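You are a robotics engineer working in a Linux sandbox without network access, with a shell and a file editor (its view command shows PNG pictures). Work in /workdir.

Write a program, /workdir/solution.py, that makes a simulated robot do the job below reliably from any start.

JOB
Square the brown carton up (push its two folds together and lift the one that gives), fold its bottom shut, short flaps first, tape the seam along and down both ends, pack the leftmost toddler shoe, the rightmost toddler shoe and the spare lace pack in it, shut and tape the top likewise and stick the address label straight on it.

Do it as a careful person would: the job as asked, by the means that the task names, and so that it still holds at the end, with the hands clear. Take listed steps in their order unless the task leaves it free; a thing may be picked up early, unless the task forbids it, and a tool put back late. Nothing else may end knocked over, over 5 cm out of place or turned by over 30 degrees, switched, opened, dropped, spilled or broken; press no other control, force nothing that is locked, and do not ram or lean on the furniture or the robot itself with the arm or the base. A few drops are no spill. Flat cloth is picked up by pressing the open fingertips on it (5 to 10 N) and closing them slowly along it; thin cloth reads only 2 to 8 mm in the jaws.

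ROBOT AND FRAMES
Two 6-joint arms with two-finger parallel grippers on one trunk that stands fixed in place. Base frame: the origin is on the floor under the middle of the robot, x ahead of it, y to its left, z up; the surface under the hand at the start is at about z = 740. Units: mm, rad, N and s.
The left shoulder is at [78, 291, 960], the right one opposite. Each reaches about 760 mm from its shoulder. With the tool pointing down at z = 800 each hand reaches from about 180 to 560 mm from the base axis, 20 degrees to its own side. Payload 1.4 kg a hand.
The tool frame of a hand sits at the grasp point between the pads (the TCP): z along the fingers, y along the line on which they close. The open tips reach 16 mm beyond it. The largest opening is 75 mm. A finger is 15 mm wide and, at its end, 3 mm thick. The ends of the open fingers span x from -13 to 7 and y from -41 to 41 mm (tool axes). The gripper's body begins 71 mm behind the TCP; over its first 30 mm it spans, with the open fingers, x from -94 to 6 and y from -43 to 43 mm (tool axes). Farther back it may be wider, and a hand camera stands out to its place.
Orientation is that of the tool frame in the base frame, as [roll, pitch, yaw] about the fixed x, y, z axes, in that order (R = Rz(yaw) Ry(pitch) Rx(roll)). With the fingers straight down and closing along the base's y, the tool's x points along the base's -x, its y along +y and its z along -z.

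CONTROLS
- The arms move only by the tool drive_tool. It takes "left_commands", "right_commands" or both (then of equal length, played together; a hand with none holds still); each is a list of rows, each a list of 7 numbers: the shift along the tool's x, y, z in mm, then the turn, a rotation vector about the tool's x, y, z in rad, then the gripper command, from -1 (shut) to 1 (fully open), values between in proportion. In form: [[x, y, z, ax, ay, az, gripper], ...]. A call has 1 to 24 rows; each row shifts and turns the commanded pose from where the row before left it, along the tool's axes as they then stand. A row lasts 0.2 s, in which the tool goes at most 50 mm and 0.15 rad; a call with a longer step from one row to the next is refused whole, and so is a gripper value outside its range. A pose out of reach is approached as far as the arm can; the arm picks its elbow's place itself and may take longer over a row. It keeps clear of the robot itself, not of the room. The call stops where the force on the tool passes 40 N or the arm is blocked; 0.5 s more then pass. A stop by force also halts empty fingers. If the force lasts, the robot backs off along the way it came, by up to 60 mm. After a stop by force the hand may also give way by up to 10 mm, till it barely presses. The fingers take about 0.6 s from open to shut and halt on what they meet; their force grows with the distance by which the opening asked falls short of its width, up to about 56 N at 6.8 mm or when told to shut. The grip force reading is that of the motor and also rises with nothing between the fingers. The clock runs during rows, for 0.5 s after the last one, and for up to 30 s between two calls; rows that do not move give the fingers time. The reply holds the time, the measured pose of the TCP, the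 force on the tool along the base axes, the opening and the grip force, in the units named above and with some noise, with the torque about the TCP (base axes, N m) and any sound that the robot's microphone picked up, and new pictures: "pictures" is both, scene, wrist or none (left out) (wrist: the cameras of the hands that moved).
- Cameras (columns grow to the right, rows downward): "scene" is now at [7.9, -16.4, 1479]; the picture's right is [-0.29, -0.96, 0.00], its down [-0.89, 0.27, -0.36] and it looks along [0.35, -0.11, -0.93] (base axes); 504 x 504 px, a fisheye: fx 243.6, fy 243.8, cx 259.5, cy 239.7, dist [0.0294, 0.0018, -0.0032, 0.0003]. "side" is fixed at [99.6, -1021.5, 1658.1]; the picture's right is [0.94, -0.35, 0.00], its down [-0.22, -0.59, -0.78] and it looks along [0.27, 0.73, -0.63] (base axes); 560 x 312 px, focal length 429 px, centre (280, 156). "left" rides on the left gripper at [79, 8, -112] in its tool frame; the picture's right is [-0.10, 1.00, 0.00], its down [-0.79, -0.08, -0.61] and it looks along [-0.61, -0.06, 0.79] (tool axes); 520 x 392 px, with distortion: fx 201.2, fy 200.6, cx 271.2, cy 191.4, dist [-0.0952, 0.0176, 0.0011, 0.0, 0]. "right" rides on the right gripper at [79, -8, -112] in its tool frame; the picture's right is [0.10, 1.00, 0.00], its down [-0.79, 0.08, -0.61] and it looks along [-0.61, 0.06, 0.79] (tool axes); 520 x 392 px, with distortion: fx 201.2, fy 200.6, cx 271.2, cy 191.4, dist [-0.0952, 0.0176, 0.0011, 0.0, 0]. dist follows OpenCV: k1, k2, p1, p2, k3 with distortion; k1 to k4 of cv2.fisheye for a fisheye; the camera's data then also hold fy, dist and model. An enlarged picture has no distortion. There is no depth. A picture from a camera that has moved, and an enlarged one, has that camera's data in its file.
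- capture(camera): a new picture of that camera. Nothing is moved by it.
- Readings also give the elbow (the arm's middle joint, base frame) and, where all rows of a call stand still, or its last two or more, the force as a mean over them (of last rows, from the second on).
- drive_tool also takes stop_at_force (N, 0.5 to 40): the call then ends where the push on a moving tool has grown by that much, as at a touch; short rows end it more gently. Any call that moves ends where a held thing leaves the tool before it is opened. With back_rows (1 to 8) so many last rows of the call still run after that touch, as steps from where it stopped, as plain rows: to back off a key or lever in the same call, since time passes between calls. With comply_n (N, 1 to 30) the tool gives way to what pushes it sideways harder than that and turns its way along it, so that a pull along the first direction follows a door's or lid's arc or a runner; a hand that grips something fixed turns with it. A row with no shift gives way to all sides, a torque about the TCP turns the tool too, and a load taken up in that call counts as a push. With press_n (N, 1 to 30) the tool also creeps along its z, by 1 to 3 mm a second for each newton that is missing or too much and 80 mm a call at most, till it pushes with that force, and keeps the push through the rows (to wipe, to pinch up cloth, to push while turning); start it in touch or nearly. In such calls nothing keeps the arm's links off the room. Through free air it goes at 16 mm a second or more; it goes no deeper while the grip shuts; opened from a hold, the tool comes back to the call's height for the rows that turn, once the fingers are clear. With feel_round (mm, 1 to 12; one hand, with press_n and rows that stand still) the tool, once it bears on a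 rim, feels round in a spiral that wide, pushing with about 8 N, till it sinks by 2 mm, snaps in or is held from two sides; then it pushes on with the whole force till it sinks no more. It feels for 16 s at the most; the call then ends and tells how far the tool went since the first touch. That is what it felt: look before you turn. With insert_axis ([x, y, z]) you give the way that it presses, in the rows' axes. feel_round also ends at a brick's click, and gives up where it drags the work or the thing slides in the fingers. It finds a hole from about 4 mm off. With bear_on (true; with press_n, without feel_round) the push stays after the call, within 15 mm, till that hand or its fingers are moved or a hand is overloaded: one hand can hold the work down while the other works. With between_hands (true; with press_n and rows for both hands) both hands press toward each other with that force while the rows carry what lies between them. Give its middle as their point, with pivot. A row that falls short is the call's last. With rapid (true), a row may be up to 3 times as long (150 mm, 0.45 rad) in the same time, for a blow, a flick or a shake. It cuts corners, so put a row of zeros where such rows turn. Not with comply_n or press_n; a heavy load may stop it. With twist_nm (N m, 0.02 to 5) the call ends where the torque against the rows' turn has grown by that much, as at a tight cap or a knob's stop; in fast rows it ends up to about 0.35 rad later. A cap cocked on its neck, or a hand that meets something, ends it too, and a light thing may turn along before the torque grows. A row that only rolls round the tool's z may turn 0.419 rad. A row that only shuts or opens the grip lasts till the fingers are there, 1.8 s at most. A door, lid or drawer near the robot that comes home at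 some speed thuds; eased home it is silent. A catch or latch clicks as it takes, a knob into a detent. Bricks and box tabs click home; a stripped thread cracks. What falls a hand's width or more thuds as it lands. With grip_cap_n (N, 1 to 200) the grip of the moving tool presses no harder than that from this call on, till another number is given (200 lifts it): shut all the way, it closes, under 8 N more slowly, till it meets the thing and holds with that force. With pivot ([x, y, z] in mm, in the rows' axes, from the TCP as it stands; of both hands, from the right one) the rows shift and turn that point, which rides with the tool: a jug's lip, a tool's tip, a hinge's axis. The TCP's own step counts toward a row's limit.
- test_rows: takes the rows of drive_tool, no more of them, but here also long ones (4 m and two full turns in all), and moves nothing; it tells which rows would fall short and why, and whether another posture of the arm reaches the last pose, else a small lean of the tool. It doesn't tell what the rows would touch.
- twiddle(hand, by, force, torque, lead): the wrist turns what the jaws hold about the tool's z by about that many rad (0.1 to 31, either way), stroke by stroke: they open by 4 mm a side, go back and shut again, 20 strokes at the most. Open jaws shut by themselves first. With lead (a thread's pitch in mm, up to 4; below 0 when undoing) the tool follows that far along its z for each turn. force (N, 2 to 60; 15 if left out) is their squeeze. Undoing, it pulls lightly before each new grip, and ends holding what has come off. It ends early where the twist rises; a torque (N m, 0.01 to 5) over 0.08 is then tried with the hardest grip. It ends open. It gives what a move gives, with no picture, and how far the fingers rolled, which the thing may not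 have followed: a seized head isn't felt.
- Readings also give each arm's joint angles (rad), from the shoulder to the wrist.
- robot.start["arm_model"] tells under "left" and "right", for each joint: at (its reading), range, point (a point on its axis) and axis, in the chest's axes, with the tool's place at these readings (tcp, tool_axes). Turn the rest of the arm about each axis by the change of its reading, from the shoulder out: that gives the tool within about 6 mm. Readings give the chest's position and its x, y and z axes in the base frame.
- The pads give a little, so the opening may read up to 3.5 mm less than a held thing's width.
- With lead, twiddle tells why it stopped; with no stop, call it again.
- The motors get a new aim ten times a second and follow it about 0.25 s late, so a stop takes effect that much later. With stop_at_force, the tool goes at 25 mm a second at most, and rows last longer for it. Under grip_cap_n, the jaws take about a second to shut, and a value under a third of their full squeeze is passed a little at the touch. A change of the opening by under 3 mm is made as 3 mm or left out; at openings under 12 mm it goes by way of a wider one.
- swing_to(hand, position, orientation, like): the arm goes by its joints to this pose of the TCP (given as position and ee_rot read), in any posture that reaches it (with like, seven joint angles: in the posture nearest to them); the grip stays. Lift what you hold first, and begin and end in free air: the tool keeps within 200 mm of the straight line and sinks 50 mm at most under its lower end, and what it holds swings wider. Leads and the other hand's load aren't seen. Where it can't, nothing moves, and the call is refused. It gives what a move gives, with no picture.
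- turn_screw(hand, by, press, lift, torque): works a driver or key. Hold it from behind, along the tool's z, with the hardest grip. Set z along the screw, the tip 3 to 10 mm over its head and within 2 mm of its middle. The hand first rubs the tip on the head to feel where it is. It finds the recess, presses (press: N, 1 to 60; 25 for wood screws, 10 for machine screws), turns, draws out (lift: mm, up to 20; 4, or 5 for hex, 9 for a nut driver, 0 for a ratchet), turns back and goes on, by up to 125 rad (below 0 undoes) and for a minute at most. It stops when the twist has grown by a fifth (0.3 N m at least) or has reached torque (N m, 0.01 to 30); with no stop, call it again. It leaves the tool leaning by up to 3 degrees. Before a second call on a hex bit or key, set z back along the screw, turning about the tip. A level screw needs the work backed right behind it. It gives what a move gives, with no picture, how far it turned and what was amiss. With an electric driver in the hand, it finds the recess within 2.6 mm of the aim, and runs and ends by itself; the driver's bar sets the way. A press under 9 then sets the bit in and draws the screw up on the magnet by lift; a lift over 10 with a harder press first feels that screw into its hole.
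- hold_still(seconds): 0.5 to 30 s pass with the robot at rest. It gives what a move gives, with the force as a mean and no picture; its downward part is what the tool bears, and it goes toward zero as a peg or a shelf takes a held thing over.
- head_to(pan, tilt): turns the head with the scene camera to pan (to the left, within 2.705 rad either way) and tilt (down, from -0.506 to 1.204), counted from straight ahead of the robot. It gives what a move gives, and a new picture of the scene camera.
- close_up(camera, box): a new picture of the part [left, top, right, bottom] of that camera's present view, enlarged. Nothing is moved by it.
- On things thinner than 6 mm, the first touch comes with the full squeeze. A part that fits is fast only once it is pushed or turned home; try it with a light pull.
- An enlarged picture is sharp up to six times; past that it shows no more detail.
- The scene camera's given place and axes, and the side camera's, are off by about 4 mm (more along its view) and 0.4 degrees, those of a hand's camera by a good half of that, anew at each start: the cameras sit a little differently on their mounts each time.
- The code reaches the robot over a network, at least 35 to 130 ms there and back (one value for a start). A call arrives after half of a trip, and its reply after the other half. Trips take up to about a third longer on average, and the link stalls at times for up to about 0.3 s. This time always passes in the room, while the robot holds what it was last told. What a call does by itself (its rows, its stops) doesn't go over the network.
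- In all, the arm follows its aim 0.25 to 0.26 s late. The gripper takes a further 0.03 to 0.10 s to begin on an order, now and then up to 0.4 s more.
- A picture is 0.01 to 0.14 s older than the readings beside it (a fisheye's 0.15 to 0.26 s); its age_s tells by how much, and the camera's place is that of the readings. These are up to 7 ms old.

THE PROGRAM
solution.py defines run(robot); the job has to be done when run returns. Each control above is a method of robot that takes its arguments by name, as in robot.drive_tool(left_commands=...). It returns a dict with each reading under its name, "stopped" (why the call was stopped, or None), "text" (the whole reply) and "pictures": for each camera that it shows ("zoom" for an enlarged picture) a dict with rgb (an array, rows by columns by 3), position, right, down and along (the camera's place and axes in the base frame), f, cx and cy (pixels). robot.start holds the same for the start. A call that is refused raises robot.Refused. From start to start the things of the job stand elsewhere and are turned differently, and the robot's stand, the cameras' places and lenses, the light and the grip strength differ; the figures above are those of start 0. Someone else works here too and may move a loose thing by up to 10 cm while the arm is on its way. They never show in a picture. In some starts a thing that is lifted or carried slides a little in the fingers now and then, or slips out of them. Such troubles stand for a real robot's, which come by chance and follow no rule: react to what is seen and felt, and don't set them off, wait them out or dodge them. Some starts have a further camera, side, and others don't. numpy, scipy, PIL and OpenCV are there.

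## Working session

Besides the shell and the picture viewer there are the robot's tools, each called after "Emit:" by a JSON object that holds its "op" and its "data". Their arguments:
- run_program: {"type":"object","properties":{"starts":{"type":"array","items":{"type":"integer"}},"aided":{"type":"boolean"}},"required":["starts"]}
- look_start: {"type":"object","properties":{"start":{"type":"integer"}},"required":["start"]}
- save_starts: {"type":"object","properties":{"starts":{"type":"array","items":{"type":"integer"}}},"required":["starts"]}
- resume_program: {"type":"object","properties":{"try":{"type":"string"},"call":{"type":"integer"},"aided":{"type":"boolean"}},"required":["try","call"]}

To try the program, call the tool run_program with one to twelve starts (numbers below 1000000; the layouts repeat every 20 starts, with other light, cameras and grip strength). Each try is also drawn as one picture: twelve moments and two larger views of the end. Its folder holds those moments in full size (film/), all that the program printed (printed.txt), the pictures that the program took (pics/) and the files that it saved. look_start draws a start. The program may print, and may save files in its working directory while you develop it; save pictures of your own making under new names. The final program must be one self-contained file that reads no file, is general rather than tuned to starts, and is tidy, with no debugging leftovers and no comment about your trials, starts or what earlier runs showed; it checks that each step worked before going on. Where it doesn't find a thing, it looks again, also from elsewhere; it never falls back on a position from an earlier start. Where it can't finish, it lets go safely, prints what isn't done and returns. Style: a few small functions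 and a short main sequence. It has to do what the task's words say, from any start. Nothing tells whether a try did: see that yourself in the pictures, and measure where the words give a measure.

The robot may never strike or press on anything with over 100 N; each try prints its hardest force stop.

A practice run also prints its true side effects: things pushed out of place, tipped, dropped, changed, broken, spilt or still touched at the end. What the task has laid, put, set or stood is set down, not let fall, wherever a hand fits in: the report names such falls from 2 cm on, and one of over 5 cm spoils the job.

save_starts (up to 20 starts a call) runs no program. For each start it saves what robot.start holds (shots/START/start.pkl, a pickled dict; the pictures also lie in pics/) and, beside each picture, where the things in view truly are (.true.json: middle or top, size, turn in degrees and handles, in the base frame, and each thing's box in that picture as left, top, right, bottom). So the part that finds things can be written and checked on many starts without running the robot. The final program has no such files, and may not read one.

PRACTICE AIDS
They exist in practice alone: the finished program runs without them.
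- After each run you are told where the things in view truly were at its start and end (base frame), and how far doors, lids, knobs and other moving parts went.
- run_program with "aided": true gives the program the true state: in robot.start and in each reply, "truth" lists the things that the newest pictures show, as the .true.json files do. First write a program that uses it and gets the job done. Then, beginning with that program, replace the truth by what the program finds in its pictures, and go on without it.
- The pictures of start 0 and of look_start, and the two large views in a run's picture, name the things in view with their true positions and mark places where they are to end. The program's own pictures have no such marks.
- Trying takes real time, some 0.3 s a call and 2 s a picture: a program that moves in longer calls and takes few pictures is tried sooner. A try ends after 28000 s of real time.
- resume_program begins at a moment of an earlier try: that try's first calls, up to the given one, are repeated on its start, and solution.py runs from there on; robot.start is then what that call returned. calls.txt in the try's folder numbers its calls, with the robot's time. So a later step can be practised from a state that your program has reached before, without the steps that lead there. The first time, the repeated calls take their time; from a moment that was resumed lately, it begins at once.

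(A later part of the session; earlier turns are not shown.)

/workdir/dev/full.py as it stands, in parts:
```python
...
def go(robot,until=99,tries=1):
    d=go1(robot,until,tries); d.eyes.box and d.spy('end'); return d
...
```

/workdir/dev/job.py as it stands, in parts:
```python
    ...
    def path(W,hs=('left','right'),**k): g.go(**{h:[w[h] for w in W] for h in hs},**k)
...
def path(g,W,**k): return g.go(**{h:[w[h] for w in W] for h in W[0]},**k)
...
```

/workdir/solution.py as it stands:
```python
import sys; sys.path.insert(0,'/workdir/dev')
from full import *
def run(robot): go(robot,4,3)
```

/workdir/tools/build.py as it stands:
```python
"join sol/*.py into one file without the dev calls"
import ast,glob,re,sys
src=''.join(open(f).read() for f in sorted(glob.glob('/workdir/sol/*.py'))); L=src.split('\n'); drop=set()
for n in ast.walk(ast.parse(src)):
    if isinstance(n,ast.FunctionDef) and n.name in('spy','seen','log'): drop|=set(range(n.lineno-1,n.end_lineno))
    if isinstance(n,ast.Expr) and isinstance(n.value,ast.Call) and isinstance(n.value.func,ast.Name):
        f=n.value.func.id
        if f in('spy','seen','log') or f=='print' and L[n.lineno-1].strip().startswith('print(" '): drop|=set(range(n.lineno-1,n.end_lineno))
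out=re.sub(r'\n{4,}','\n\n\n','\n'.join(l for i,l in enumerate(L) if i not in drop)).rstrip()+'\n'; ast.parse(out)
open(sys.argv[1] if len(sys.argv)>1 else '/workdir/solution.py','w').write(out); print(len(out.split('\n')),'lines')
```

Emit:
{"op": "run_program", "data": {"starts": [362,302,262,382], "aided": true}}

```text
start 362: the program ran to its end; ended at 252 s after 125 calls; force stops 0; side effects: none; picture: runs/119_start362/film.png
truly, at the start (base frame, mm): toddler shoe middle [526.0, -23.0, 771.0], turned -140.0 degrees; brown carton inside top [263.0, -156.0, 828.0], turned -143.0 degrees; toddler shoe middle [455.0, -77.0, 771.0], turned -146.0 degrees; spare lace pack middle [412.0, 104.0, 754.0], turned 46.0 degrees; address label middle [584.0, -180.0, 815.0], turned -143.0 degrees; brown carton left top flap middle [372.0, -241.0, 749.0], turned to 0.0 degrees (shut 90.0, open 0.0); brown carton left wall middle [318.0, -170.0, 749.0], turned to 2.0 degrees (shut 90.0, open 0.0); brown carton front top flap middle [347.0, -266.0, 742.0], turned to 0.0 degrees (shut 90.0, open 0.0); brown carton left bottom flap middle [263.0, -98.0, 749.0], turned to 0.0 degrees (shut 90.0, open 0.0); brown carton front bottom flap middle [233.0, -116.0, 742.0], turned to 0.0 degrees (shut 90.0, open 0.0); brown carton back top flap middle [212.0, -369.0, 752.0], turned to 0.0 degrees (shut 90.0, open 0.0); brown carton back wall middle [155.0, -294.0, 752.0], turned to 178.0 degrees (shut 90.0, open 0.0); brown carton back bottom flap middle [98.0, -220.0, 752.0], turned to 0.0 degrees (shut 90.0, open 0.0); label feeder middle [599.0, -201.0, 777.0], turned -143.0 degrees; carton leaflet middle [482.0, -583.0, 873.0], turned -143.0 degrees
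truly, at the end (base frame, mm): brown carton middle [283.0, -269.0, 876.0], turned -59.0 degrees; toddler shoe middle [526.0, -23.0, 771.0], turned -140.0 degrees; brown carton inside top [357.0, -225.0, 921.0], turned -59.0 degrees; toddler shoe middle [460.0, -57.0, 771.0], turned -130.0 degrees; spare lace pack middle [412.0, 104.0, 754.0], turned 46.0 degrees; address label middle [584.0, -180.0, 815.0], turned -143.0 degrees; brown carton front bottom flap middle [283.0, -269.0, 970.0], turned to 0.3 degrees (shut 90.0, open 0.0); brown carton right bottom flap middle [428.0, -351.0, 966.0], turned to -0.0 degrees (shut 90.0, open 0.0); red tape gun middle [37.0, -604.0, 769.0], turned 37.0 degrees; brown carton right wall middle [429.0, -351.0, 876.0], turned to 74.1 degrees (shut 90.0, open 0.0); brown carton front top flap middle [283.0, -269.0, 783.0], turned to 0.9 degrees (shut 90.0, open 0.0); brown carton left bottom flap middle [304.0, -142.0, 966.0], turned to 0.2 degrees (shut 90.0, open 0.0); carton leaflet middle [488.0, -587.0, 873.0], turned -143.0 degrees; brown carton right top flap middle [428.0, -351.0, 787.0], turned to 0.9 degrees (shut 90.0, open 0.0); brown carton back bottom flap middle [456.0, -220.0, 970.0], turned to -8.6 degrees (shut 90.0, open 0.0); brown carton left wall middle [304.0, -142.0, 876.0], turned to 74.1 degrees (shut 90.0, open 0.0)
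truly, parts that move: brown carton left top flap turns from 90 (shut) to 0 (open) degrees: 0 at the start, 0 to 0.1 on the way, 0.1 at the end; brown carton left wall turns from 90 (shut) to 0 (open) degrees: 2 at the start, 2 to 135 on the way, 74.1 at the end; brown carton front top flap turns from 90 (shut) to 0 (open) degrees: 0 at the start, 0 to 1.3 on the way, 0.9 at the end; brown carton left bottom flap turns from 90 (shut) to 0 (open) degrees: 0 at the start, 0 to 0.3 on the way, 0.2 at the end; brown carton front bottom flap turns from 90 (shut) to 0 (open) degrees: 0 at the start, 0 to 0.3 on the way, 0.3 at the end; brown carton back top flap turns from 90 (shut) to 0 (open) degrees: 0 at the start, -1.2 to 0.5 on the way, -0.3 at the end; brown carton back wall turns from 90 (shut) to 0 (open) degrees: 178 at the start, 45 to 178 on the way, 105.9 at the end; brown carton back bottom flap turns from 90 (shut) to 0 (open) degrees: 0 at the start, -28.8 to 0 on the way, -8.6 at the end

start 302: the program ran to its end; ended at 208 s after 105 calls; force stops 0; side effects: none; picture: runs/119_start302/film.png
truly, at the start (base frame, mm): toddler shoe middle [526.0, -23.0, 771.0], turned -140.0 degrees; brown carton inside top [263.0, -156.0, 828.0], turned -143.0 degrees; toddler shoe middle [455.0, -77.0, 771.0], turned -146.0 degrees; spare lace pack middle [412.0, 104.0, 754.0], turned 46.0 degrees; address label middle [584.0, -180.0, 815.0], turned -143.0 degrees; brown carton front top flap middle [347.0, -266.0, 742.0], turned to 0.0 degrees (shut 90.0, open 0.0); brown carton left top flap middle [372.0, -241.0, 749.0], turned to 0.0 degrees (shut 90.0, open 0.0); brown carton left wall middle [318.0, -170.0, 749.0], turned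 to 2.0 degrees (shut 90.0, open 0.0); brown carton back top flap middle [212.0, -369.0, 752.0], turned to 0.0 degrees (shut 90.0, open 0.0); brown carton back wall middle [155.0, -294.0, 752.0], turned to 178.0 degrees (shut 90.0, open 0.0); brown carton left bottom flap middle [263.0, -98.0, 749.0], turned to 0.0 degrees (shut 90.0, open 0.0); brown carton front bottom flap middle [233.0, -116.0, 742.0], turned to 0.0 degrees (shut 90.0, open 0.0); brown carton back bottom flap middle [98.0, -220.0, 752.0], turned to 0.0 degrees (shut 90.0, open 0.0); label feeder middle [599.0, -201.0, 777.0], turned -143.0 degrees; carton leaflet middle [482.0, -583.0, 873.0], turned -143.0 degrees
truly, at the end (base frame, mm): brown carton middle [283.0, -270.0, 876.0], turned -59.0 degrees; toddler shoe middle [526.0, -23.0, 771.0], turned -140.0 degrees; brown carton inside top [357.0, -224.0, 921.0], turned -59.0 degrees; toddler shoe middle [464.0, -47.0, 771.0], turned -128.0 degrees; spare lace pack middle [412.0, 104.0, 754.0], turned 46.0 degrees; address label middle [584.0, -180.0, 815.0], turned -143.0 degrees; brown carton front bottom flap middle [283.0, -270.0, 970.0], turned to 0.2 degrees (shut 90.0, open 0.0); brown carton right bottom flap middle [430.0, -351.0, 966.0], turned to -0.0 degrees (shut 90.0, open 0.0); red tape gun middle [37.0, -604.0, 769.0], turned 37.0 degrees; brown carton right wall middle [430.0, -351.0, 876.0], turned to 73.5 degrees (shut 90.0, open 0.0); brown carton front top flap middle [284.0, -269.0, 783.0], turned to 0.9 degrees (shut 90.0, open 0.0); brown carton left bottom flap middle [304.0, -143.0, 966.0], turned to 0.2 degrees (shut 90.0, open 0.0); brown carton right top flap middle [430.0, -351.0, 787.0], turned to -0.1 degrees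 (shut 90.0, open 0.0); carton leaflet middle [495.0, -591.0, 873.0], turned -144.0 degrees; brown carton back bottom flap middle [456.0, -220.0, 970.0], turned to -8.6 degrees (shut 90.0, open 0.0); brown carton left wall middle [304.0, -142.0, 876.0], turned to 73.5 degrees (shut 90.0, open 0.0)
truly, parts that move: brown carton front top flap turns from 90 (shut) to 0 (open) degrees: 0 at the start, 0 to 1.3 on the way, 0.9 at the end; brown carton left top flap turns from 90 (shut) to 0 (open) degrees: 0 at the start, 0 to 2 on the way, 1.3 at the end; brown carton left wall turns from 90 (shut) to 0 (open) degrees: 2 at the start, 2 to 135 on the way, 73.5 at the end; brown carton back top flap turns from 90 (shut) to 0 (open) degrees: 0 at the start, -0.3 to 0.5 on the way, -0.2 at the end; brown carton back wall turns from 90 (shut) to 0 (open) degrees: 178 at the start, 45 to 178 on the way, 106.5 at the end; brown carton left bottom flap turns from 90 (shut) to 0 (open) degrees: 0 at the start, 0 to 0.3 on the way, 0.2 at the end; brown carton front bottom flap turns from 90 (shut) to 0 (open) degrees: 0 at the start, 0 to 0.2 on the way, 0.2 at the end; brown carton back bottom flap turns from 90 (shut) to 0 (open) degrees: 0 at the start, -30.1 to 0 on the way, -8.6 at the end

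start 262: the program ran to its end; ended at 209 s after 109 calls; force stops 0; side effects: none; picture: runs/119_start262/film.png
truly, at the start (base frame, mm): toddler shoe middle [526.0, -23.0, 771.0], turned -140.0 degrees; brown carton inside top [263.0, -156.0, 828.0], turned -143.0 degrees; toddler shoe middle [455.0, -77.0, 771.0], turned -146.0 degrees; spare lace pack middle [412.0, 104.0, 754.0], turned 46.0 degrees; address label middle [584.0, -180.0, 815.0], turned -143.0 degrees; brown carton front top flap middle [347.0, -266.0, 742.0], turned to 0.0 degrees (shut 90.0, open 0.0); brown carton left top flap middle [372.0, -241.0, 749.0], turned to 0.0 degrees (shut 90.0, open 0.0); brown carton left wall middle [318.0, -170.0, 749.0], turned to 2.0 degrees (shut 90.0, open 0.0); brown carton left bottom flap middle [263.0, -98.0, 749.0], turned to 0.0 degrees (shut 90.0, open 0.0); brown carton back top flap middle [212.0, -369.0, 752.0], turned to 0.0 degrees (shut 90.0, open 0.0); brown carton back wall middle [155.0, -294.0, 752.0], turned to 178.0 degrees (shut 90.0, open 0.0); brown carton front bottom flap middle [233.0, -116.0, 742.0], turned to 0.0 degrees (shut 90.0, open 0.0); brown carton back bottom flap middle [98.0, -220.0, 752.0], turned to 0.0 degrees (shut 90.0, open 0.0); label feeder middle [599.0, -201.0, 777.0], turned -143.0 degrees; carton leaflet middle [482.0, -583.0, 873.0], turned -143.0 degrees
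truly, at the end (base frame, mm): brown carton middle [283.0, -264.0, 876.0], turned -59.0 degrees; toddler shoe middle [526.0, -23.0, 771.0], turned -140.0 degrees; brown carton inside top [357.0, -219.0, 921.0], turned -59.0 degrees; toddler shoe middle [462.0, -62.0, 771.0], turned -132.0 degrees; spare lace pack middle [412.0, 104.0, 754.0], turned 46.0 degrees; address label middle [584.0, -180.0, 815.0], turned -143.0 degrees; brown carton front bottom flap middle [283.0, -264.0, 970.0], turned to 0.1 degrees (shut 90.0, open 0.0); brown carton right bottom flap middle [430.0, -348.0, 966.0], turned to -0.0 degrees (shut 90.0, open 0.0); red tape gun middle [37.0, -604.0, 769.0], turned 37.0 degrees; brown carton right wall middle [430.0, -348.0, 876.0], turned to 71.9 degrees (shut 90.0, open 0.0); brown carton front top flap middle [283.0, -264.0, 783.0], turned to 0.9 degrees (shut 90.0, open 0.0); brown carton left bottom flap middle [304.0, -140.0, 966.0], turned to 0.2 degrees (shut 90.0, open 0.0); brown carton right top flap middle [430.0, -348.0, 787.0], turned to 0.1 degrees (shut 90.0, open 0.0); carton leaflet middle [494.0, -591.0, 873.0], turned -145.0 degrees; brown carton back bottom flap middle [457.0, -220.0, 970.0], turned to -8.9 degrees (shut 90.0, open 0.0); brown carton left wall middle [304.0, -139.0, 876.0], turned to 71.9 degrees (shut 90.0, open 0.0)
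truly, parts that move: brown carton front top flap turns from 90 (shut) to 0 (open) degrees: 0 at the start, 0 to 1.3 on the way, 0.9 at the end; brown carton left top flap turns from 90 (shut) to 0 (open) degrees: 0 at the start, 0 to 0.9 on the way, 0.9 at the end; brown carton left wall turns from 90 (shut) to 0 (open) degrees: 2 at the start, 2 to 135 on the way, 71.9 at the end; brown carton left bottom flap turns from 90 (shut) to 0 (open) degrees: 0 at the start, 0 to 0.3 on the way, 0.2 at the end; brown carton back top flap turns from 90 (shut) to 0 (open) degrees: 0 at the start, 0 to 0.5 on the way, 0.2 at the end; brown carton back wall turns from 90 (shut) to 0 (open) degrees: 178 at the start, 45 to 178 on the way, 108.1 at the end; brown carton front bottom flap turns from 90 (shut) to 0 (open) degrees: 0 at the start, 0 to 0.1 on the way, 0.1 at the end; brown carton back bottom flap turns from 90 (shut) to 0 (open) degrees: 0 at the start, -30.6 to 0 on the way, -8.9 at the end

start 382: the program ran to its end; ended at 213 s after 108 calls; force stops 0; side effects: none; picture: runs/119_start382/film.png
truly, at the start (base frame, mm): toddler shoe middle [526.0, -23.0, 771.0], turned -140.0 degrees; brown carton inside top [263.0, -156.0, 828.0], turned -143.0 degrees; toddler shoe middle [455.0, -77.0, 771.0], turned -146.0 degrees; spare lace pack middle [412.0, 104.0, 754.0], turned 46.0 degrees; address label middle [584.0, -180.0, 815.0], turned -143.0 degrees; brown carton left top flap middle [372.0, -241.0, 749.0], turned to 0.0 degrees (shut 90.0, open 0.0); brown carton left wall middle [318.0, -170.0, 749.0], turned to 2.0 degrees (shut 90.0, open 0.0); brown carton front top flap middle [347.0, -266.0, 742.0], turned to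 0.0 degrees (shut 90.0, open 0.0); brown carton left bottom flap middle [263.0, -98.0, 749.0], turned to 0.0 degrees (shut 90.0, open 0.0); brown carton front bottom flap middle [233.0, -116.0, 742.0], turned to 0.0 degrees (shut 90.0, open 0.0); brown carton back top flap middle [212.0, -369.0, 752.0], turned to 0.0 degrees (shut 90.0, open 0.0); brown carton back wall middle [155.0, -294.0, 752.0], turned to 178.0 degrees (shut 90.0, open 0.0); brown carton back bottom flap middle [98.0, -220.0, 752.0], turned to 0.0 degrees (shut 90.0, open 0.0); label feeder middle [599.0, -201.0, 777.0], turned -143.0 degrees; carton leaflet middle [482.0, -583.0, 873.0], turned -143.0 degrees
truly, at the end (base frame, mm): brown carton middle [284.0, -274.0, 876.0], turned -58.0 degrees; toddler shoe middle [526.0, -23.0, 771.0], turned -140.0 degrees; brown carton inside top [358.0, -228.0, 921.0], turned -58.0 degrees; toddler shoe middle [462.0, -66.0, 771.0], turned -140.0 degrees; spare lace pack middle [412.0, 104.0, 754.0], turned 46.0 degrees; address label middle [584.0, -180.0, 815.0], turned -143.0 degrees; brown carton front bottom flap middle [284.0, -274.0, 970.0], turned to 0.1 degrees (shut 90.0, open 0.0); brown carton right bottom flap middle [431.0, -350.0, 966.0], turned to -0.0 degrees (shut 90.0, open 0.0); red tape gun middle [37.0, -604.0, 769.0], turned 37.0 degrees; brown carton right wall middle [431.0, -350.0, 876.0], turned to 76.3 degrees (shut 90.0, open 0.0); brown carton front top flap middle [285.0, -274.0, 783.0], turned to 1.0 degrees (shut 90.0, open 0.0); brown carton left bottom flap middle [303.0, -143.0, 966.0], turned to 0.2 degrees (shut 90.0, open 0.0); carton leaflet middle [489.0, -588.0, 873.0], turned -143.0 degrees; brown carton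 right top flap middle [431.0, -350.0, 787.0], turned to 0.2 degrees (shut 90.0, open 0.0); brown carton back bottom flap middle [457.0, -213.0, 969.0], turned to -13.4 degrees (shut 90.0, open 0.0); brown carton left wall middle [303.0, -143.0, 876.0], turned to 76.3 degrees (shut 90.0, open 0.0)
truly, parts that move: brown carton left top flap turns from 90 (shut) to 0 (open) degrees: 0 at the start, 0 to 0.7 on the way, 0.7 at the end; brown carton left wall turns from 90 (shut) to 0 (open) degrees: 2 at the start, 2 to 135 on the way, 76.3 at the end; brown carton front top flap turns from 90 (shut) to 0 (open) degrees: 0 at the start, 0 to 1.4 on the way, 1 at the end; brown carton left bottom flap turns from 90 (shut) to 0 (open) degrees: 0 at the start, 0 to 0.3 on the way, 0.2 at the end; brown carton front bottom flap turns from 90 (shut) to 0 (open) degrees: 0 at the start, 0 to 0.1 on the way, 0.1 at the end; brown carton back top flap turns from 90 (shut) to 0 (open) degrees: 0 at the start, -0.1 to 0.5 on the way, 0.1 at the end; brown carton back wall turns from 90 (shut) to 0 (open) degrees: 178 at the start, 45 to 178 on the way, 103.7 at the end; brown carton back bottom flap turns from 90 (shut) to 0 (open) degrees: 0 at the start, -30.9 to 0 on the way, -13.4 at the end
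```

```bash
cd /workdir; for s in 362 302 262 382; do echo == $s; tools/l 119_start$s '2calib' '4stand' | grep -v fold; done; python3 tools/t_spot2.py 119_start362 119_start302 119_start262 119_start382 | grep '^0'; python3 tools/build.py; cp solution.py dev/built_120.py; rm -rf dev/sol_120; cp -r sol dev/sol_120; diff dev/built_117.py solution.py
```

```text
== 362
== 2calibrate: call 50 t68
 span 16.5 -25.092896408798083
 box 313 -238 829 -94 th87 
== 3square_up: call 111 t222
 box 366 -246 876 -59 th75 bb-9
== 4stand_up: call 124 t251
== 302
== 2calibrate: call 47 t63
 span 16.5 -23.66196579232229
 box 317 -213 829 -95 th88 
== 3square_up: call 92 t179
 box 367 -247 876 -59 th74 bb-9
== 4stand_up: call 104 t207
== 262
== 2calibrate: call 50 t65
 span 16.5 -24.776761914753195
 box 310 -230 829 -95 th87 
== 3square_up: call 96 t180
 box 367 -244 876 -59 th73 bb-9
== 4stand_up: call 108 t209
== 382
== 2calibrate: call 50 t67
 span 16.5 -24.795134730502127
 box 306 -235 829 -91 th89 
== 3square_up: call 95 t184
 box 367 -246 876 -58 th77 bb-13
== 4stand_up: call 107 t212
051 [ 220 -246 -143] 059 [ 260 -275 -116] 067 [ 280 -292 -102] 075 [ 303 -305  -93] 083 [ 306 -305  -93] 091 [ 308 -305  -92] 
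048 [ 217 -246 -143] 056 [ 260 -276 -116] 064 [ 312 -307  -88] 072 [ 313 -306  -90] 
051 [ 220 -246 -143] 059 [ 260 -275 -116] 067 [ 311 -306  -88] 075 [ 313 -308  -90] 
051 [ 220 -246 -142] 059 [ 263 -277 -117] 067 [ 305 -305  -89] 075 [ 310 -305  -89] 
1845 lines
181c181
<     """By how much an arm comes too near to the head's mast, the plate that it stands on, and the walls."""
---
>     """By how much an arm comes too near to the head's mast, the plate that it stands on, its own camera and the walls."""
183a184
>     upper = np.r_[np.linspace(joints[0] - 70 * Z, joints[0], 3), np.linspace(*joints[1:3], 12)]
186a188
>                88 - np.linalg.norm(upper - read - turn @ HAND_CORNERS[0], axis=1).min(),
962c964
<     for _ in range(7):
---
>     for nearest in (170, 170, 170, 170, 167, 164, 164):       # to the robot, whose plate the flaps have to clear
966c968
<         if flat.apart(spot) < 20 and flat.at(FLAT_AREA)[:, 0].min() > 170 and footing(eyes, flat) > 25:
---
>         if flat.apart(spot) < 20 and flat.at(FLAT_AREA)[:, 0].min() > nearest and footing(eyes, flat) > 25:
997c999,1001
<     flat = clamp_folds(arms, lay_out(arms, eyes))
---
>     flat = lay_out(arms, eyes)
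>     nearer = np.clip(-2 * eyes.room(flat.at(FLAT_AREA)), 0, 22)       # the hands keep off what the carton has pushed aside
>     flat = clamp_folds(arms, flat.moved(0, -nearer, 0))
1033c1037
<     eyes.box = flat.moved(last - 85, 0, ON_SIDE - TABLE)
---
>     eyes.box = flat.moved(last - 85, nearer, ON_SIDE - TABLE)
1515,1516c1519,1521
<     roller.go(roller.x - 10, top - 28, 18)
<     roller.go(roller.x - 3, top - 36, 18)
---
>     clear = max(roller.x - 12, x - 24)
>     for down in (28, 36):
>         roller.go(clear, top - down, 18, yaw=6)       # turned so, the handle clears the left arm
1518,1520c1523,1525
<     roller.go(roller.x, top - 36, 18, idle + 1.6)
<     for down, pitch in ((36, 18), (46, 20), (55, 23), (62, 27)):
<         roller.go(roller.x, top - down, pitch, idle + 5)
---
>     roller.go(roller.x, top - 36, 18, idle + 1.6, yaw=6)
>     for down, pitch, yaw in ((36, 18, 4), (46, 20, 0), (55, 23, 0), (62, 27, 0)):
>         roller.go(roller.x, top - down, pitch, idle + 5, yaw=yaw)
1548a1554,1561
> def stow_gun(arms, eyes):
>     """Put the gun back; if it has slipped out on the way, pick it up again first."""
>     if arms.right.source:
>         if eyes.failures:
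>             take_gun(arms, eyes)
>         put_back(arms, "right")
> 
> 
1555c1568,1569
<     put_back(arms, "right")
---
>     if not attempt(arms, eyes, stow_gun):
>         print("Not done: put the tape gun back")
```

```bash
cd /workdir; cat > solution.py <<'E'
import sys; sys.path.insert(0,'/workdir/dev')
from full import *
def run(robot): go(robot,9,3)
E
```

```text
(no output)
```

Emit:
{"op": "run_program", "data": {"starts": [362,302,365,373], "aided": true}}

```text
start 362: the program ran to its end; ended at 608 s after 324 calls; force stops 0; side effects: none; picture: runs/120_start362/film.png
truly, at the start (base frame, mm): toddler shoe middle [526.0, -23.0, 771.0], turned -140.0 degrees; brown carton inside top [263.0, -156.0, 828.0], turned -143.0 degrees; toddler shoe middle [455.0, -77.0, 771.0], turned -146.0 degrees; spare lace pack middle [412.0, 104.0, 754.0], turned 46.0 degrees; address label middle [584.0, -180.0, 815.0], turned -143.0 degrees; brown carton left top flap middle [372.0, -241.0, 749.0], turned to 0.0 degrees (shut 90.0, open 0.0); brown carton left wall middle [318.0, -170.0, 749.0], turned to 2.0 degrees (shut 90.0, open 0.0); brown carton front top flap middle [347.0, -266.0, 742.0], turned to 0.0 degrees (shut 90.0, open 0.0); brown carton left bottom flap middle [263.0, -98.0, 749.0], turned to 0.0 degrees (shut 90.0, open 0.0); brown carton front bottom flap middle [233.0, -116.0, 742.0], turned to 0.0 degrees (shut 90.0, open 0.0); brown carton back top flap middle [212.0, -369.0, 752.0], turned to 0.0 degrees (shut 90.0, open 0.0); brown carton back wall middle [155.0, -294.0, 752.0], turned to 178.0 degrees (shut 90.0, open 0.0); brown carton back bottom flap middle [98.0, -220.0, 752.0], turned to 0.0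 degrees (shut 90.0, open 0.0); label feeder middle [599.0, -201.0, 777.0], turned -143.0 degrees; carton leaflet middle [482.0, -583.0, 873.0], turned -143.0 degrees
truly, at the end (base frame, mm): brown carton middle [305.0, -309.0, 876.0], turned -58.0 degrees; toddler shoe middle [526.0, -23.0, 771.0], turned -140.0 degrees; brown carton inside top [378.0, -263.0, 921.0], turned -58.0 degrees; toddler shoe middle [462.0, -58.0, 771.0], turned -134.0 degrees; spare lace pack middle [412.0, 104.0, 754.0], turned 46.0 degrees; address label middle [584.0, -180.0, 815.0], turned -143.0 degrees; brown carton front bottom flap middle [341.0, -286.0, 927.0], turned to 89.9 degrees (shut 90.0, open 0.0); red tape gun middle [39.0, -606.0, 769.0], turned 36.0 degrees; brown carton right bottom flap middle [423.0, -331.0, 922.0], turned to 92.0 degrees (shut 90.0, open 0.0); brown carton right wall middle [445.0, -368.0, 876.0], turned to 87.8 degrees (shut 90.0, open 0.0); brown carton front top flap middle [306.0, -309.0, 783.0], turned to 1.2 degrees (shut 90.0, open 0.0); brown carton left bottom flap middle [337.0, -199.0, 920.0], turned to 93.7 degrees (shut 90.0, open 0.0); brown carton back bottom flap middle [418.0, -245.0, 927.0], turned to 90.3 degrees (shut 90.0, open 0.0); carton leaflet middle [487.0, -587.0, 873.0], turned -143.0 degrees; brown carton right top flap middle [444.0, -368.0, 787.0], turned to 0.7 degrees (shut 90.0, open 0.0); brown carton left wall middle [315.0, -162.0, 876.0], turned to 87.8 degrees (shut 90.0, open 0.0)
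truly, parts that move: brown carton left top flap turns from 90 (shut) to 0 (open) degrees: 0 at the start, 0 to 2.7 on the way, 1.1 at the end; brown carton left wall turns from 90 (shut) to 0 (open) degrees: 2 at the start, 2 to 135 on the way, 87.8 at the end; brown carton front top flap turns from 90 (shut) to 0 (open) degrees: 0 at the start, 0 to 1.5 on the way, 1.2 at the end; brown carton left bottom flap turns from 90 (shut) to 0 (open) degrees: 0 at the start, 0 to 159.1 on the way, 93.7 at the end; brown carton front bottom flap turns from 90 (shut) to 0 (open) degrees: 0 at the start, -1.5 to 90.1 on the way, 89.9 at the end; brown carton back top flap turns from 90 (shut) to 0 (open) degrees: 0 at the start, -0.9 to 2.7 on the way, 0.7 at the end; brown carton back wall turns from 90 (shut) to 0 (open) degrees: 178 at the start, 45 to 178 on the way, 92.2 at the end; brown carton back bottom flap turns from 90 (shut) to 0 (open) degrees: 0 at the start, -29.2 to 90.3 on the way, 90.3 at the end

start 302: the program ran to its end; ended at 718 s after 411 calls; force stops 0; side effects: none; picture: runs/120_start302/film.png
truly, at the start (base frame, mm): toddler shoe middle [526.0, -23.0, 771.0], turned -140.0 degrees; brown carton inside top [263.0, -156.0, 828.0], turned -143.0 degrees; toddler shoe middle [455.0, -77.0, 771.0], turned -146.0 degrees; spare lace pack middle [412.0, 104.0, 754.0], turned 46.0 degrees; address label middle [584.0, -180.0, 815.0], turned -143.0 degrees; brown carton front top flap middle [347.0, -266.0, 742.0], turned to 0.0 degrees (shut 90.0, open 0.0); brown carton left top flap middle [372.0, -241.0, 749.0], turned to 0.0 degrees (shut 90.0, open 0.0); brown carton left wall middle [318.0, -170.0, 749.0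], turned to 2.0 degrees (shut 90.0, open 0.0); brown carton back top flap middle [212.0, -369.0, 752.0], turned to 0.0 degrees (shut 90.0, open 0.0); brown carton back wall middle [155.0, -294.0, 752.0], turned to 178.0 degrees (shut 90.0, open 0.0); brown carton left bottom flap middle [263.0, -98.0, 749.0], turned to 0.0 degrees (shut 90.0, open 0.0); brown carton front bottom flap middle [233.0, -116.0, 742.0], turned to 0.0 degrees (shut 90.0, open 0.0); brown carton back bottom flap middle [98.0, -220.0, 752.0], turned to 0.0 degrees (shut 90.0, open 0.0); label feeder middle [599.0, -201.0, 777.0], turned -143.0 degrees; carton leaflet middle [482.0, -583.0, 873.0], turned -143.0 degrees
truly, at the end (base frame, mm): brown carton middle [309.0, -300.0, 876.0], turned -58.0 degrees; toddler shoe middle [526.0, -23.0, 771.0], turned -140.0 degrees; brown carton inside top [383.0, -254.0, 921.0], turned -58.0 degrees; toddler shoe middle [462.0, -54.0, 771.0], turned -130.0 degrees; spare lace pack middle [412.0, 104.0, 754.0], turned 46.0 degrees; address label middle [584.0, -180.0, 815.0], turned -143.0 degrees; red tape gun middle [51.0, -598.0, 769.0], turned 35.0 degrees; brown carton front bottom flap middle [346.0, -277.0, 927.0], turned to 89.9 degrees (shut 90.0, open 0.0); brown carton right bottom flap middle [427.0, -323.0, 923.0], turned to 90.8 degrees (shut 90.0, open 0.0); brown carton right wall middle [448.0, -361.0, 876.0], turned to 87.8 degrees (shut 90.0, open 0.0); brown carton front top flap middle [310.0, -299.0, 783.0], turned to 1.8 degrees (shut 90.0, open 0.0); brown carton left bottom flap middle [342.0, -191.0, 919.0], turned to 95.6 degrees (shut 90.0, open 0.0); brown carton back bottom flap middle [423.0, -237.0, 927.0], turned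 to 90.3 degrees (shut 90.0, open 0.0); carton leaflet middle [491.0, -589.0, 873.0], turned -143.0 degrees; brown carton right top flap middle [448.0, -361.0, 787.0], turned to -0.1 degrees (shut 90.0, open 0.0); brown carton left wall middle [321.0, -153.0, 876.0], turned to 87.8 degrees (shut 90.0, open 0.0)
truly, parts that move: brown carton front top flap turns from 90 (shut) to 0 (open) degrees: 0 at the start, 0 to 2 on the way, 1.8 at the end; brown carton left top flap turns from 90 (shut) to 0 (open) degrees: 0 at the start, 0 to 2.3 on the way, 1 at the end; brown carton left wall turns from 90 (shut) to 0 (open) degrees: 2 at the start, 2 to 135 on the way, 87.8 at the end; brown carton back top flap turns from 90 (shut) to 0 (open) degrees: 0 at the start, -0.3 to 5.2 on the way, 0.4 at the end; brown carton back wall turns from 90 (shut) to 0 (open) degrees: 178 at the start, 45 to 178 on the way, 92.2 at the end; brown carton left bottom flap turns from 90 (shut) to 0 (open) degrees: 0 at the start, 0 to 163 on the way, 95.6 at the end; brown carton front bottom flap turns from 90 (shut) to 0 (open) degrees: 0 at the start, -1.5 to 90.1 on the way, 89.9 at the end; brown carton back bottom flap turns from 90 (shut) to 0 (open) degrees: 0 at the start, -28.7 to 90.3 on the way, 90.3 at the end
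Trouble: no tape ran off at the carton's left end

start 365: the program ran to its end; ended at 562 s after 313 calls; force stops 0; side effects: none; picture: runs/120_start365/film.png
truly, at the start (base frame, mm): toddler shoe middle [539.0, -40.0, 771.0], turned -136.0 degrees; brown carton inside top [283.0, -187.0, 828.0], turned -139.0 degrees; toddler shoe middle [471.0, -98.0, 771.0], turned -142.0 degrees; spare lace pack middle [561.0, 63.0, 754.0], turned -48.0 degrees; address label middle [605.0, -194.0, 815.0], turned -139.0 degrees; brown carton left wall middle [339.0, -198.0, 749.0], turned to 2.0 degrees (shut 90.0, open 0.0); brown carton left top flap middle [398.0, -266.0, 749.0], turned to 0.0 degrees (shut 90.0, open 0.0); brown carton front top flap middle [374.0, -292.0, 742.0], turned to 0.0 degrees (shut 90.0, open 0.0); brown carton left bottom flap middle [281.0, -130.0, 749.0], turned to 0.0 degrees (shut 90.0, open 0.0); brown carton front bottom flap middle [251.0, -150.0, 742.0], turned to 0.0 degrees (shut 90.0, open 0.0); brown carton back wall middle [183.0, -331.0, 752.0], turned to 178.0 degrees (shut 90.0, open 0.0); brown carton back top flap middle [245.0, -403.0, 752.0], turned to 0.0 degrees (shut 90.0, open 0.0); brown carton back bottom flap middle [122.0, -260.0, 752.0], turned to 0.0 degrees (shut 90.0, open 0.0); label feeder middle [622.0, -214.0, 777.0], turned -139.0 degrees; carton leaflet middle [527.0, -602.0, 873.0], turned -139.0 degrees
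truly, at the end (base frame, mm): brown carton middle [309.0, -299.0, 876.0], turned -56.0 degrees; toddler shoe middle [539.0, -40.0, 771.0], turned -136.0 degrees; brown carton inside top [381.0, -251.0, 921.0], turned -56.0 degrees; toddler shoe middle [474.0, -90.0, 771.0], turned -147.0 degrees; spare lace pack middle [561.0, 63.0, 754.0], turned -48.0 degrees; address label middle [605.0, -194.0, 815.0], turned -139.0 degrees; brown carton front bottom flap middle [345.0, -275.0, 927.0], turned to 89.7 degrees (shut 90.0, open 0.0); red tape gun middle [82.0, -651.0, 769.0], turned 40.0 degrees; brown carton right bottom flap middle [428.0, -318.0, 922.0], turned to 92.2 degrees (shut 90.0, open 0.0); brown carton right wall middle [451.0, -354.0, 876.0], turned to 87.8 degrees (shut 90.0, open 0.0); brown carton front top flap middle [310.0, -299.0, 783.0], turned to 1.5 degrees (shut 90.0, open 0.0); brown carton left bottom flap middle [337.0, -189.0, 919.0], turned to 95.1 degrees (shut 90.0, open 0.0); brown carton back bottom flap middle [421.0, -231.0, 927.0], turned to 90.3 degrees (shut 90.0, open 0.0); brown carton right top flap middle [451.0, -354.0, 787.0], turned to -0.1 degrees (shut 90.0, open 0.0); brown carton left wall middle [315.0, -152.0, 876.0], turned to 87.8 degrees (shut 90.0, open 0.0); carton leaflet middle [527.0, -602.0, 873.0], turned -139.0 degrees
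truly, parts that move: brown carton left wall turns from 90 (shut) to 0 (open) degrees: 2 at the start, 2 to 135 on the way, 87.8 at the end; brown carton left top flap turns from 90 (shut) to 0 (open) degrees: 0 at the start, 0 to 1.4 on the way, 1.1 at the end; brown carton front top flap turns from 90 (shut) to 0 (open) degrees: 0 at the start, -0.3 to 1.7 on the way, 1.5 at the end; brown carton left bottom flap turns from 90 (shut) to 0 (open) degrees: 0 at the start, 0 to 160.6 on the way, 95.1 at the end; brown carton front bottom flap turns from 90 (shut) to 0 (open) degrees: 0 at the start, -0.7 to 89.8 on the way, 89.7 at the end; brown carton back wall turns from 90 (shut) to 0 (open) degrees: 178 at the start, 45 to 178 on the way, 92.2 at the end; brown carton back top flap turns from 90 (shut) to 0 (open) degrees: 0 at the start, 0 to 2 on the way, 0.6 at the end; brown carton back bottom flap turns from 90 (shut) to 0 (open) degrees: 0 at the start, -30.6 to 90.3 on the way, 90.3 at the end

start 373: the program ran to its end; ended at 579 s after 312 calls; force stops 0; side effects: none; picture: runs/120_start373/film.png
truly, at the start (base frame, mm): brown carton middle [396.0, 22.0, 742.0], turned -75.0 degrees; toddler shoe middle [363.0, 347.0, 771.0], turned -113.0 degrees; brown carton inside top [353.0, 11.0, 828.0], turned -75.0 degrees; toddler shoe middle [344.0, 223.0, 771.0], turned -94.0 degrees; spare lace pack middle [221.0, 252.0, 754.0], turned 59.0 degrees; address label middle [562.0, 134.0, 815.0], turned -97.0 degrees; brown carton left bottom flap middle [300.0, 33.0, 749.0], turned to 0.0 degrees (shut 90.0, open 0.0); brown carton front bottom flap middle [305.0, -2.0, 742.0], turned to 0.0 degrees (shut 90.0, open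 0.0); brown carton left wall middle [387.0, 56.0, 749.0], turned to 2.0 degrees (shut 90.0, open 0.0); brown carton back bottom flap middle [349.0, -166.0, 752.0], turned to 0.0 degrees (shut 90.0, open 0.0); brown carton back wall middle [440.0, -142.0, 752.0], turned to 178.0 degrees (shut 90.0, open 0.0); brown carton left top flap middle [474.0, 79.0, 749.0], turned to 0.0 degrees (shut 90.0, open 0.0); brown carton front top flap middle [487.0, 47.0, 742.0], turned to 0.0 degrees (shut 90.0, open 0.0); brown carton back top flap middle [530.0, -118.0, 752.0], turned to 0.0 degrees (shut 90.0, open 0.0); label feeder middle [588.0, 131.0, 777.0], turned -97.0 degrees
truly, at the end (base frame, mm): brown carton middle [360.0, -154.0, 876.0], turned -45.0 degrees; toddler shoe middle [363.0, 347.0, 771.0], turned -113.0 degrees; brown carton inside top [421.0, -92.0, 921.0], turned -45.0 degrees; toddler shoe middle [344.0, 223.0, 771.0], turned -94.0 degrees; spare lace pack middle [221.0, 252.0, 754.0], turned 59.0 degrees; address label middle [562.0, 134.0, 815.0], turned -97.0 degrees; brown carton left wall middle [335.0, -7.0, 876.0], turned to 89.0 degrees (shut 90.0, open 0.0); brown carton left bottom flap middle [365.0, -38.0, 918.0], turned to 97.0 degrees (shut 90.0, open 0.0); brown carton left top flap middle [335.0, -7.0, 787.0], turned to 0.1 degrees (shut 90.0, open 0.0); shoe wipe middle [378.0, -657.0, 747.0], its own corners [[369.0, -652.0, 749.0], [374.0, -662.0, 744.0], [388.0, -664.0, 746.0], [385.0, -656.0, 741.0]], 49% lying open; brown carton back bottom flap middle [453.0, -63.0, 927.0], turned to 90.3 degrees (shut 90.0, open 0.0); red tape gun middle [486.0, -437.0, 769.0], turned 75.0 degrees
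truly, parts that move: brown carton left bottom flap turns from 90 (shut) to 0 (open) degrees: 0 at the start, 0 to 161.5 on the way, 97 at the end; brown carton front bottom flap turns from 90 (shut) to 0 (open) degrees: 0 at the start, 0 to 90.3 on the way, 90.2 at the end; brown carton left wall turns from 90 (shut) to 0 (open) degrees: 2 at the start, 2 to 135 on the way, 89 at the end; brown carton back bottom flap turns from 90 (shut) to 0 (open) degrees: 0 at the start, -29.3 to 90.3 on the way, 90.3 at the end; brown carton back wall turns from 90 (shut) to 0 (open) degrees: 178 at the start, 45 to 178 on the way, 91 at the end; brown carton left top flap turns from 90 (shut) to 0 (open) degrees: 0 at the start, 0 to 0.1 on the way, 0.1 at the end; brown carton front top flap turns from 90 (shut) to 0 (open) degrees: 0 at the start, -1.4 to 1.4 on the way, 1.4 at the end; brown carton back top flap turns from 90 (shut) to 0 (open) degrees: 0 at the start, 0 to 1.8 on the way, 0.1 at the end
Trouble: stopped in row 11 (left hand): the arm was blocked; the commanded pose is now the measured one
```

```bash
cd /workdir; for s in 362 302 365 373; do echo == $s; tools/l 120_start$s '8roll' '9tape' | grep -E "^# -1[0-9][0-9] |Trouble|!|roller" ; done; grep -n -B6 -A4 "blocked" runs/120_start373/log.txt | cut -c1-170 | head -30
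```

```text
== 362
 roller off -3 err -1 m0.68
# -104 63 24 > -106 1 64 F -1.8 -1.1 -5.8 rip 
# -111 64 22 > -111 0 64 F -2.2 -1.7 -5.3 
# -118 64 22 > -121 2 63 F -1.9 -1.8 -5.5 
# -125 63 22 > -140 2 45 F -1.8 -2.8 -1.0 
# -149 35 18 > -150 2 36 F -0.6 -1.7 0.3 
# -149 27 18 > -146 0 27 F -0.8 -1.7 0.3 
# -146 27 18 > -139 -3 28 F 0.3 -1.1 0.4 
# -139 27 18 > -134 -2 28 F 3.9 -0.7 0.2 rip 
# -134 17 20 > -128 0 23 F 2.9 -2.5 -0.2 
# -128 8 23 > -127 -2 14 F 6.0 -0.2 -2.7 
# -127 1 27 > -129 0 1 F 4.5 0.1 -2.7 rip 
# -129 1 35 > -129 0 -1 F 2.9 -1.5 -0.9 
# -129 1 41 > -127 0 0 F 3.2 -2.4 0.2 
# -127 1 47 > -127 0 1 F 3.8 -2.4 0.3 
 ! 308 heard: snap
# -127 1 53 > -128 0 3 F 4.2 -1.6 -0.5 snap 
== 302
 roller off -2 err 1 m0.70
 ! 271 the left forearm leant on something up to 7 N
# -104 66 24 > -104 -2 67 F 1.2 3.2 -6.5 
 ! 272 the left forearm leant on something up to 9 N heard: rip
# -111 67 22 > -111 -2 68 F 2.5 4.8 -6.3 rip 
 ! 273 the left forearm leant on something up to 9 N
# -118 68 22 > -115 0 68 F 1.5 4.1 -5.1 
 ! 274 right hand row 1: the arm would meet the other arm; short by 6.0 mm and 0.017 rad the left for
 ! 275 the left forearm leant on something up to 7 N
# -125 68 22 > -120 4 68 F -2.4 -0.2 -3.6 
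# -132 68 22 > -158 10 40 F -3.5 -5.0 2.9 
# -156 38 18 > -151 0 41 F -0.6 -0.7 -0.1 
# -156 30 18 > -154 0 29 F -1.5 -2.6 1.1 
# -154 30 18 > -137 -8 36 F -0.6 -0.5 -0.1 
# -137 30 18 > -133 -1 33 F 3.4 0.0 -0.7 
# -133 20 20 > -133 5 25 F 2.1 -2.8 -1.0 
# -133 11 23 > -134 2 13 F 3.2 -3.6 -1.4 
# -134 4 27 > -134 0 8 F 4.1 -2.9 -2.8 
# -134 4 35 > -134 -1 0 F 2.9 -2.9 -1.4 
# -134 4 41 > -134 -1 1 F 2.5 -3.8 0.1 
# -134 4 47 > -132 -2 3 F 3.4 -2.7 -0.1 
 ! 287 heard: snap
# -132 4 53 > -133 -1 5 F 4.0 0.1 -1.8 snap 
Trouble: no tape ran off at the carton s left end
 roller off -3 err -0 m0.69
# -104 66 24 > -105 1 67 F -0.7 0.5 -5.7 rip 
# -111 67 22 > -113 1 67 F -0.0 1.0 -5.7 
# -118 67 22 > -120 1 66 F 0.1 0.7 -5.4 
# -125 66 22 > -139 3 47 F -0.0 -0.4 -0.9 
# -149 38 18 > -151 1 36 F -0.2 -0.9 0.7 
# -149 30 18 > -149 0 30 F 0.2 -0.1 0.3 
# -149 30 18 > -140 -4 33 F 1.4 0.9 -0.2 rip 
# -140 30 18 > -135 -3 32 F 5.9 2.8 -1.3 
# -135 20 20 > -132 2 24 F 3.6 0.5 -1.2 
# -132 11 23 > -133 0 16 F 6.4 1.5 -3.1 
# -133 4 27 > -133 0 2 F 5.1 1.4 -2.6 rip 
# -133 4 35 > -133 0 3 F 4.7 1.2 -2.3 
# -133 4 41 > -133 0 3 F 4.9 1.4 -2.1 
# -133 4 47 > -132 0 4 F 4.6 1.1 -2.0 
 ! 395 heard: snap
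# -132 4 53 > -133 0 6 F 5.0 1.5 -2.5 snap 
== 365
 roller off -0 err 1 m0.69
# -104 63 24 > -101 -1 63 F -4.0 -4.9 -5.3 
# -111 63 22 > -108 -3 62 F -3.3 -3.5 -5.7 
# -118 62 22 > -114 -2 62 F -3.8 -3.5 -5.4 rip 
# -125 62 22 > -138 4 53 F -1.0 -1.7 -4.8 
# -149 35 18 > -148 2 34 F -1.9 -2.6 0.9 
# -149 27 18 > -149 0 27 F -1.9 -2.8 1.0 
# -149 27 18 > -139 -5 29 F -2.5 -3.7 1.3 
# -139 27 18 > -135 -5 31 F 4.3 -1.6 0.2 rip 
# -135 17 20 > -133 0 17 F 1.8 -2.7 0.5 
# -133 8 23 > -132 -2 10 F 3.8 -1.7 -0.1 rip 
# -132 1 27 > -132 0 2 F 3.6 -1.3 -0.6 
# -132 1 35 > -133 1 0 F 2.0 -2.2 -0.1 
# -133 1 41 > -132 0 1 F 1.9 -3.3 0.4 
# -132 1 47 > -131 0 2 F 1.9 -4.5 1.0 
 ! 296 heard: snap
# -131 1 53 > -133 0 2 F 3.3 -3.6 0.1 snap 
== 373
 roller off 8 err -4 m0.73
# -104 66 24 > -108 4 67 F 4.6 3.6 -5.7 
# -111 67 22 > -112 2 66 F 4.5 3.2 -5.4 
# -118 66 22 > -122 1 61 F 5.2 3.4 -4.9 
# -125 61 22 > -132 1 48 F 5.3 3.1 -3.2 
# -144 38 18 > -158 2 42 F 3.7 3.3 -2.2 
# -144 30 18 > -145 0 32 F 4.2 3.8 -2.8 
# -145 30 18 > -132 -5 32 F 3.6 2.9 -2.3 
# -132 30 18 > -128 -6 30 F 9.8 4.6 -2.8 rip 
# -128 20 20 > -128 4 22 F 8.4 3.3 -2.8 
# -128 11 23 > -128 2 14 F 9.0 2.7 -3.3 rip 
# -128 4 27 > -128 0 8 F 9.6 3.1 -4.1 
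# -128 4 35 > -128 0 9 F 9.7 4.2 -5.5 
# -128 4 41 > -128 0 2 F 8.5 3.8 -4.9 
# -128 4 47 > -127 0 4 F 8.6 3.5 -4.8 
 ! 295 heard: snap
# -127 4 53 > -126 0 5 F 8.9 3.9 -5.2 snap 
 ! 296 heard: rip snap
7-   span 16.5 -1.4059003748496366
8-   span 18 -22.685264871510583
9-#fold [('l', -133.0, 82.0, 110.8), ('b', -41.0, 164.0, 69.2)] [-237.    1.  209.] [ 73.  -0. 148.] [-0.4 -0.6  0.5] [-0.3 -0.1 -0.5]
10-#fold [('l', -184.0, 62.0, 135.0), ('b', -122.0, 125.0, 45.0)] [-238.    1.  209.] [ -5.   0. 114.] [ 0.  -0.5  0.4] [-1.7  0.3 -7.4]
11-   box (328,-125,829,-90) th88 
12-== 3square_up: call 86 t175
13:   ! 88 the left forearm leant on something, up to 10 N stopped in row 11 (left hand): the arm was blocked; the commanded pose is now the measured one
14:Trouble: stopped in row 11 (left hand): the arm was blocked; the commanded pose is now the measured one
15-    > (328,-125,829,-90) th88 
16-   box (412,-77,876,-45) th76 bb-9
17-== 4stand_up: call 110 t224
18-   box (400,-80,876,-37) th84 bb-9
```

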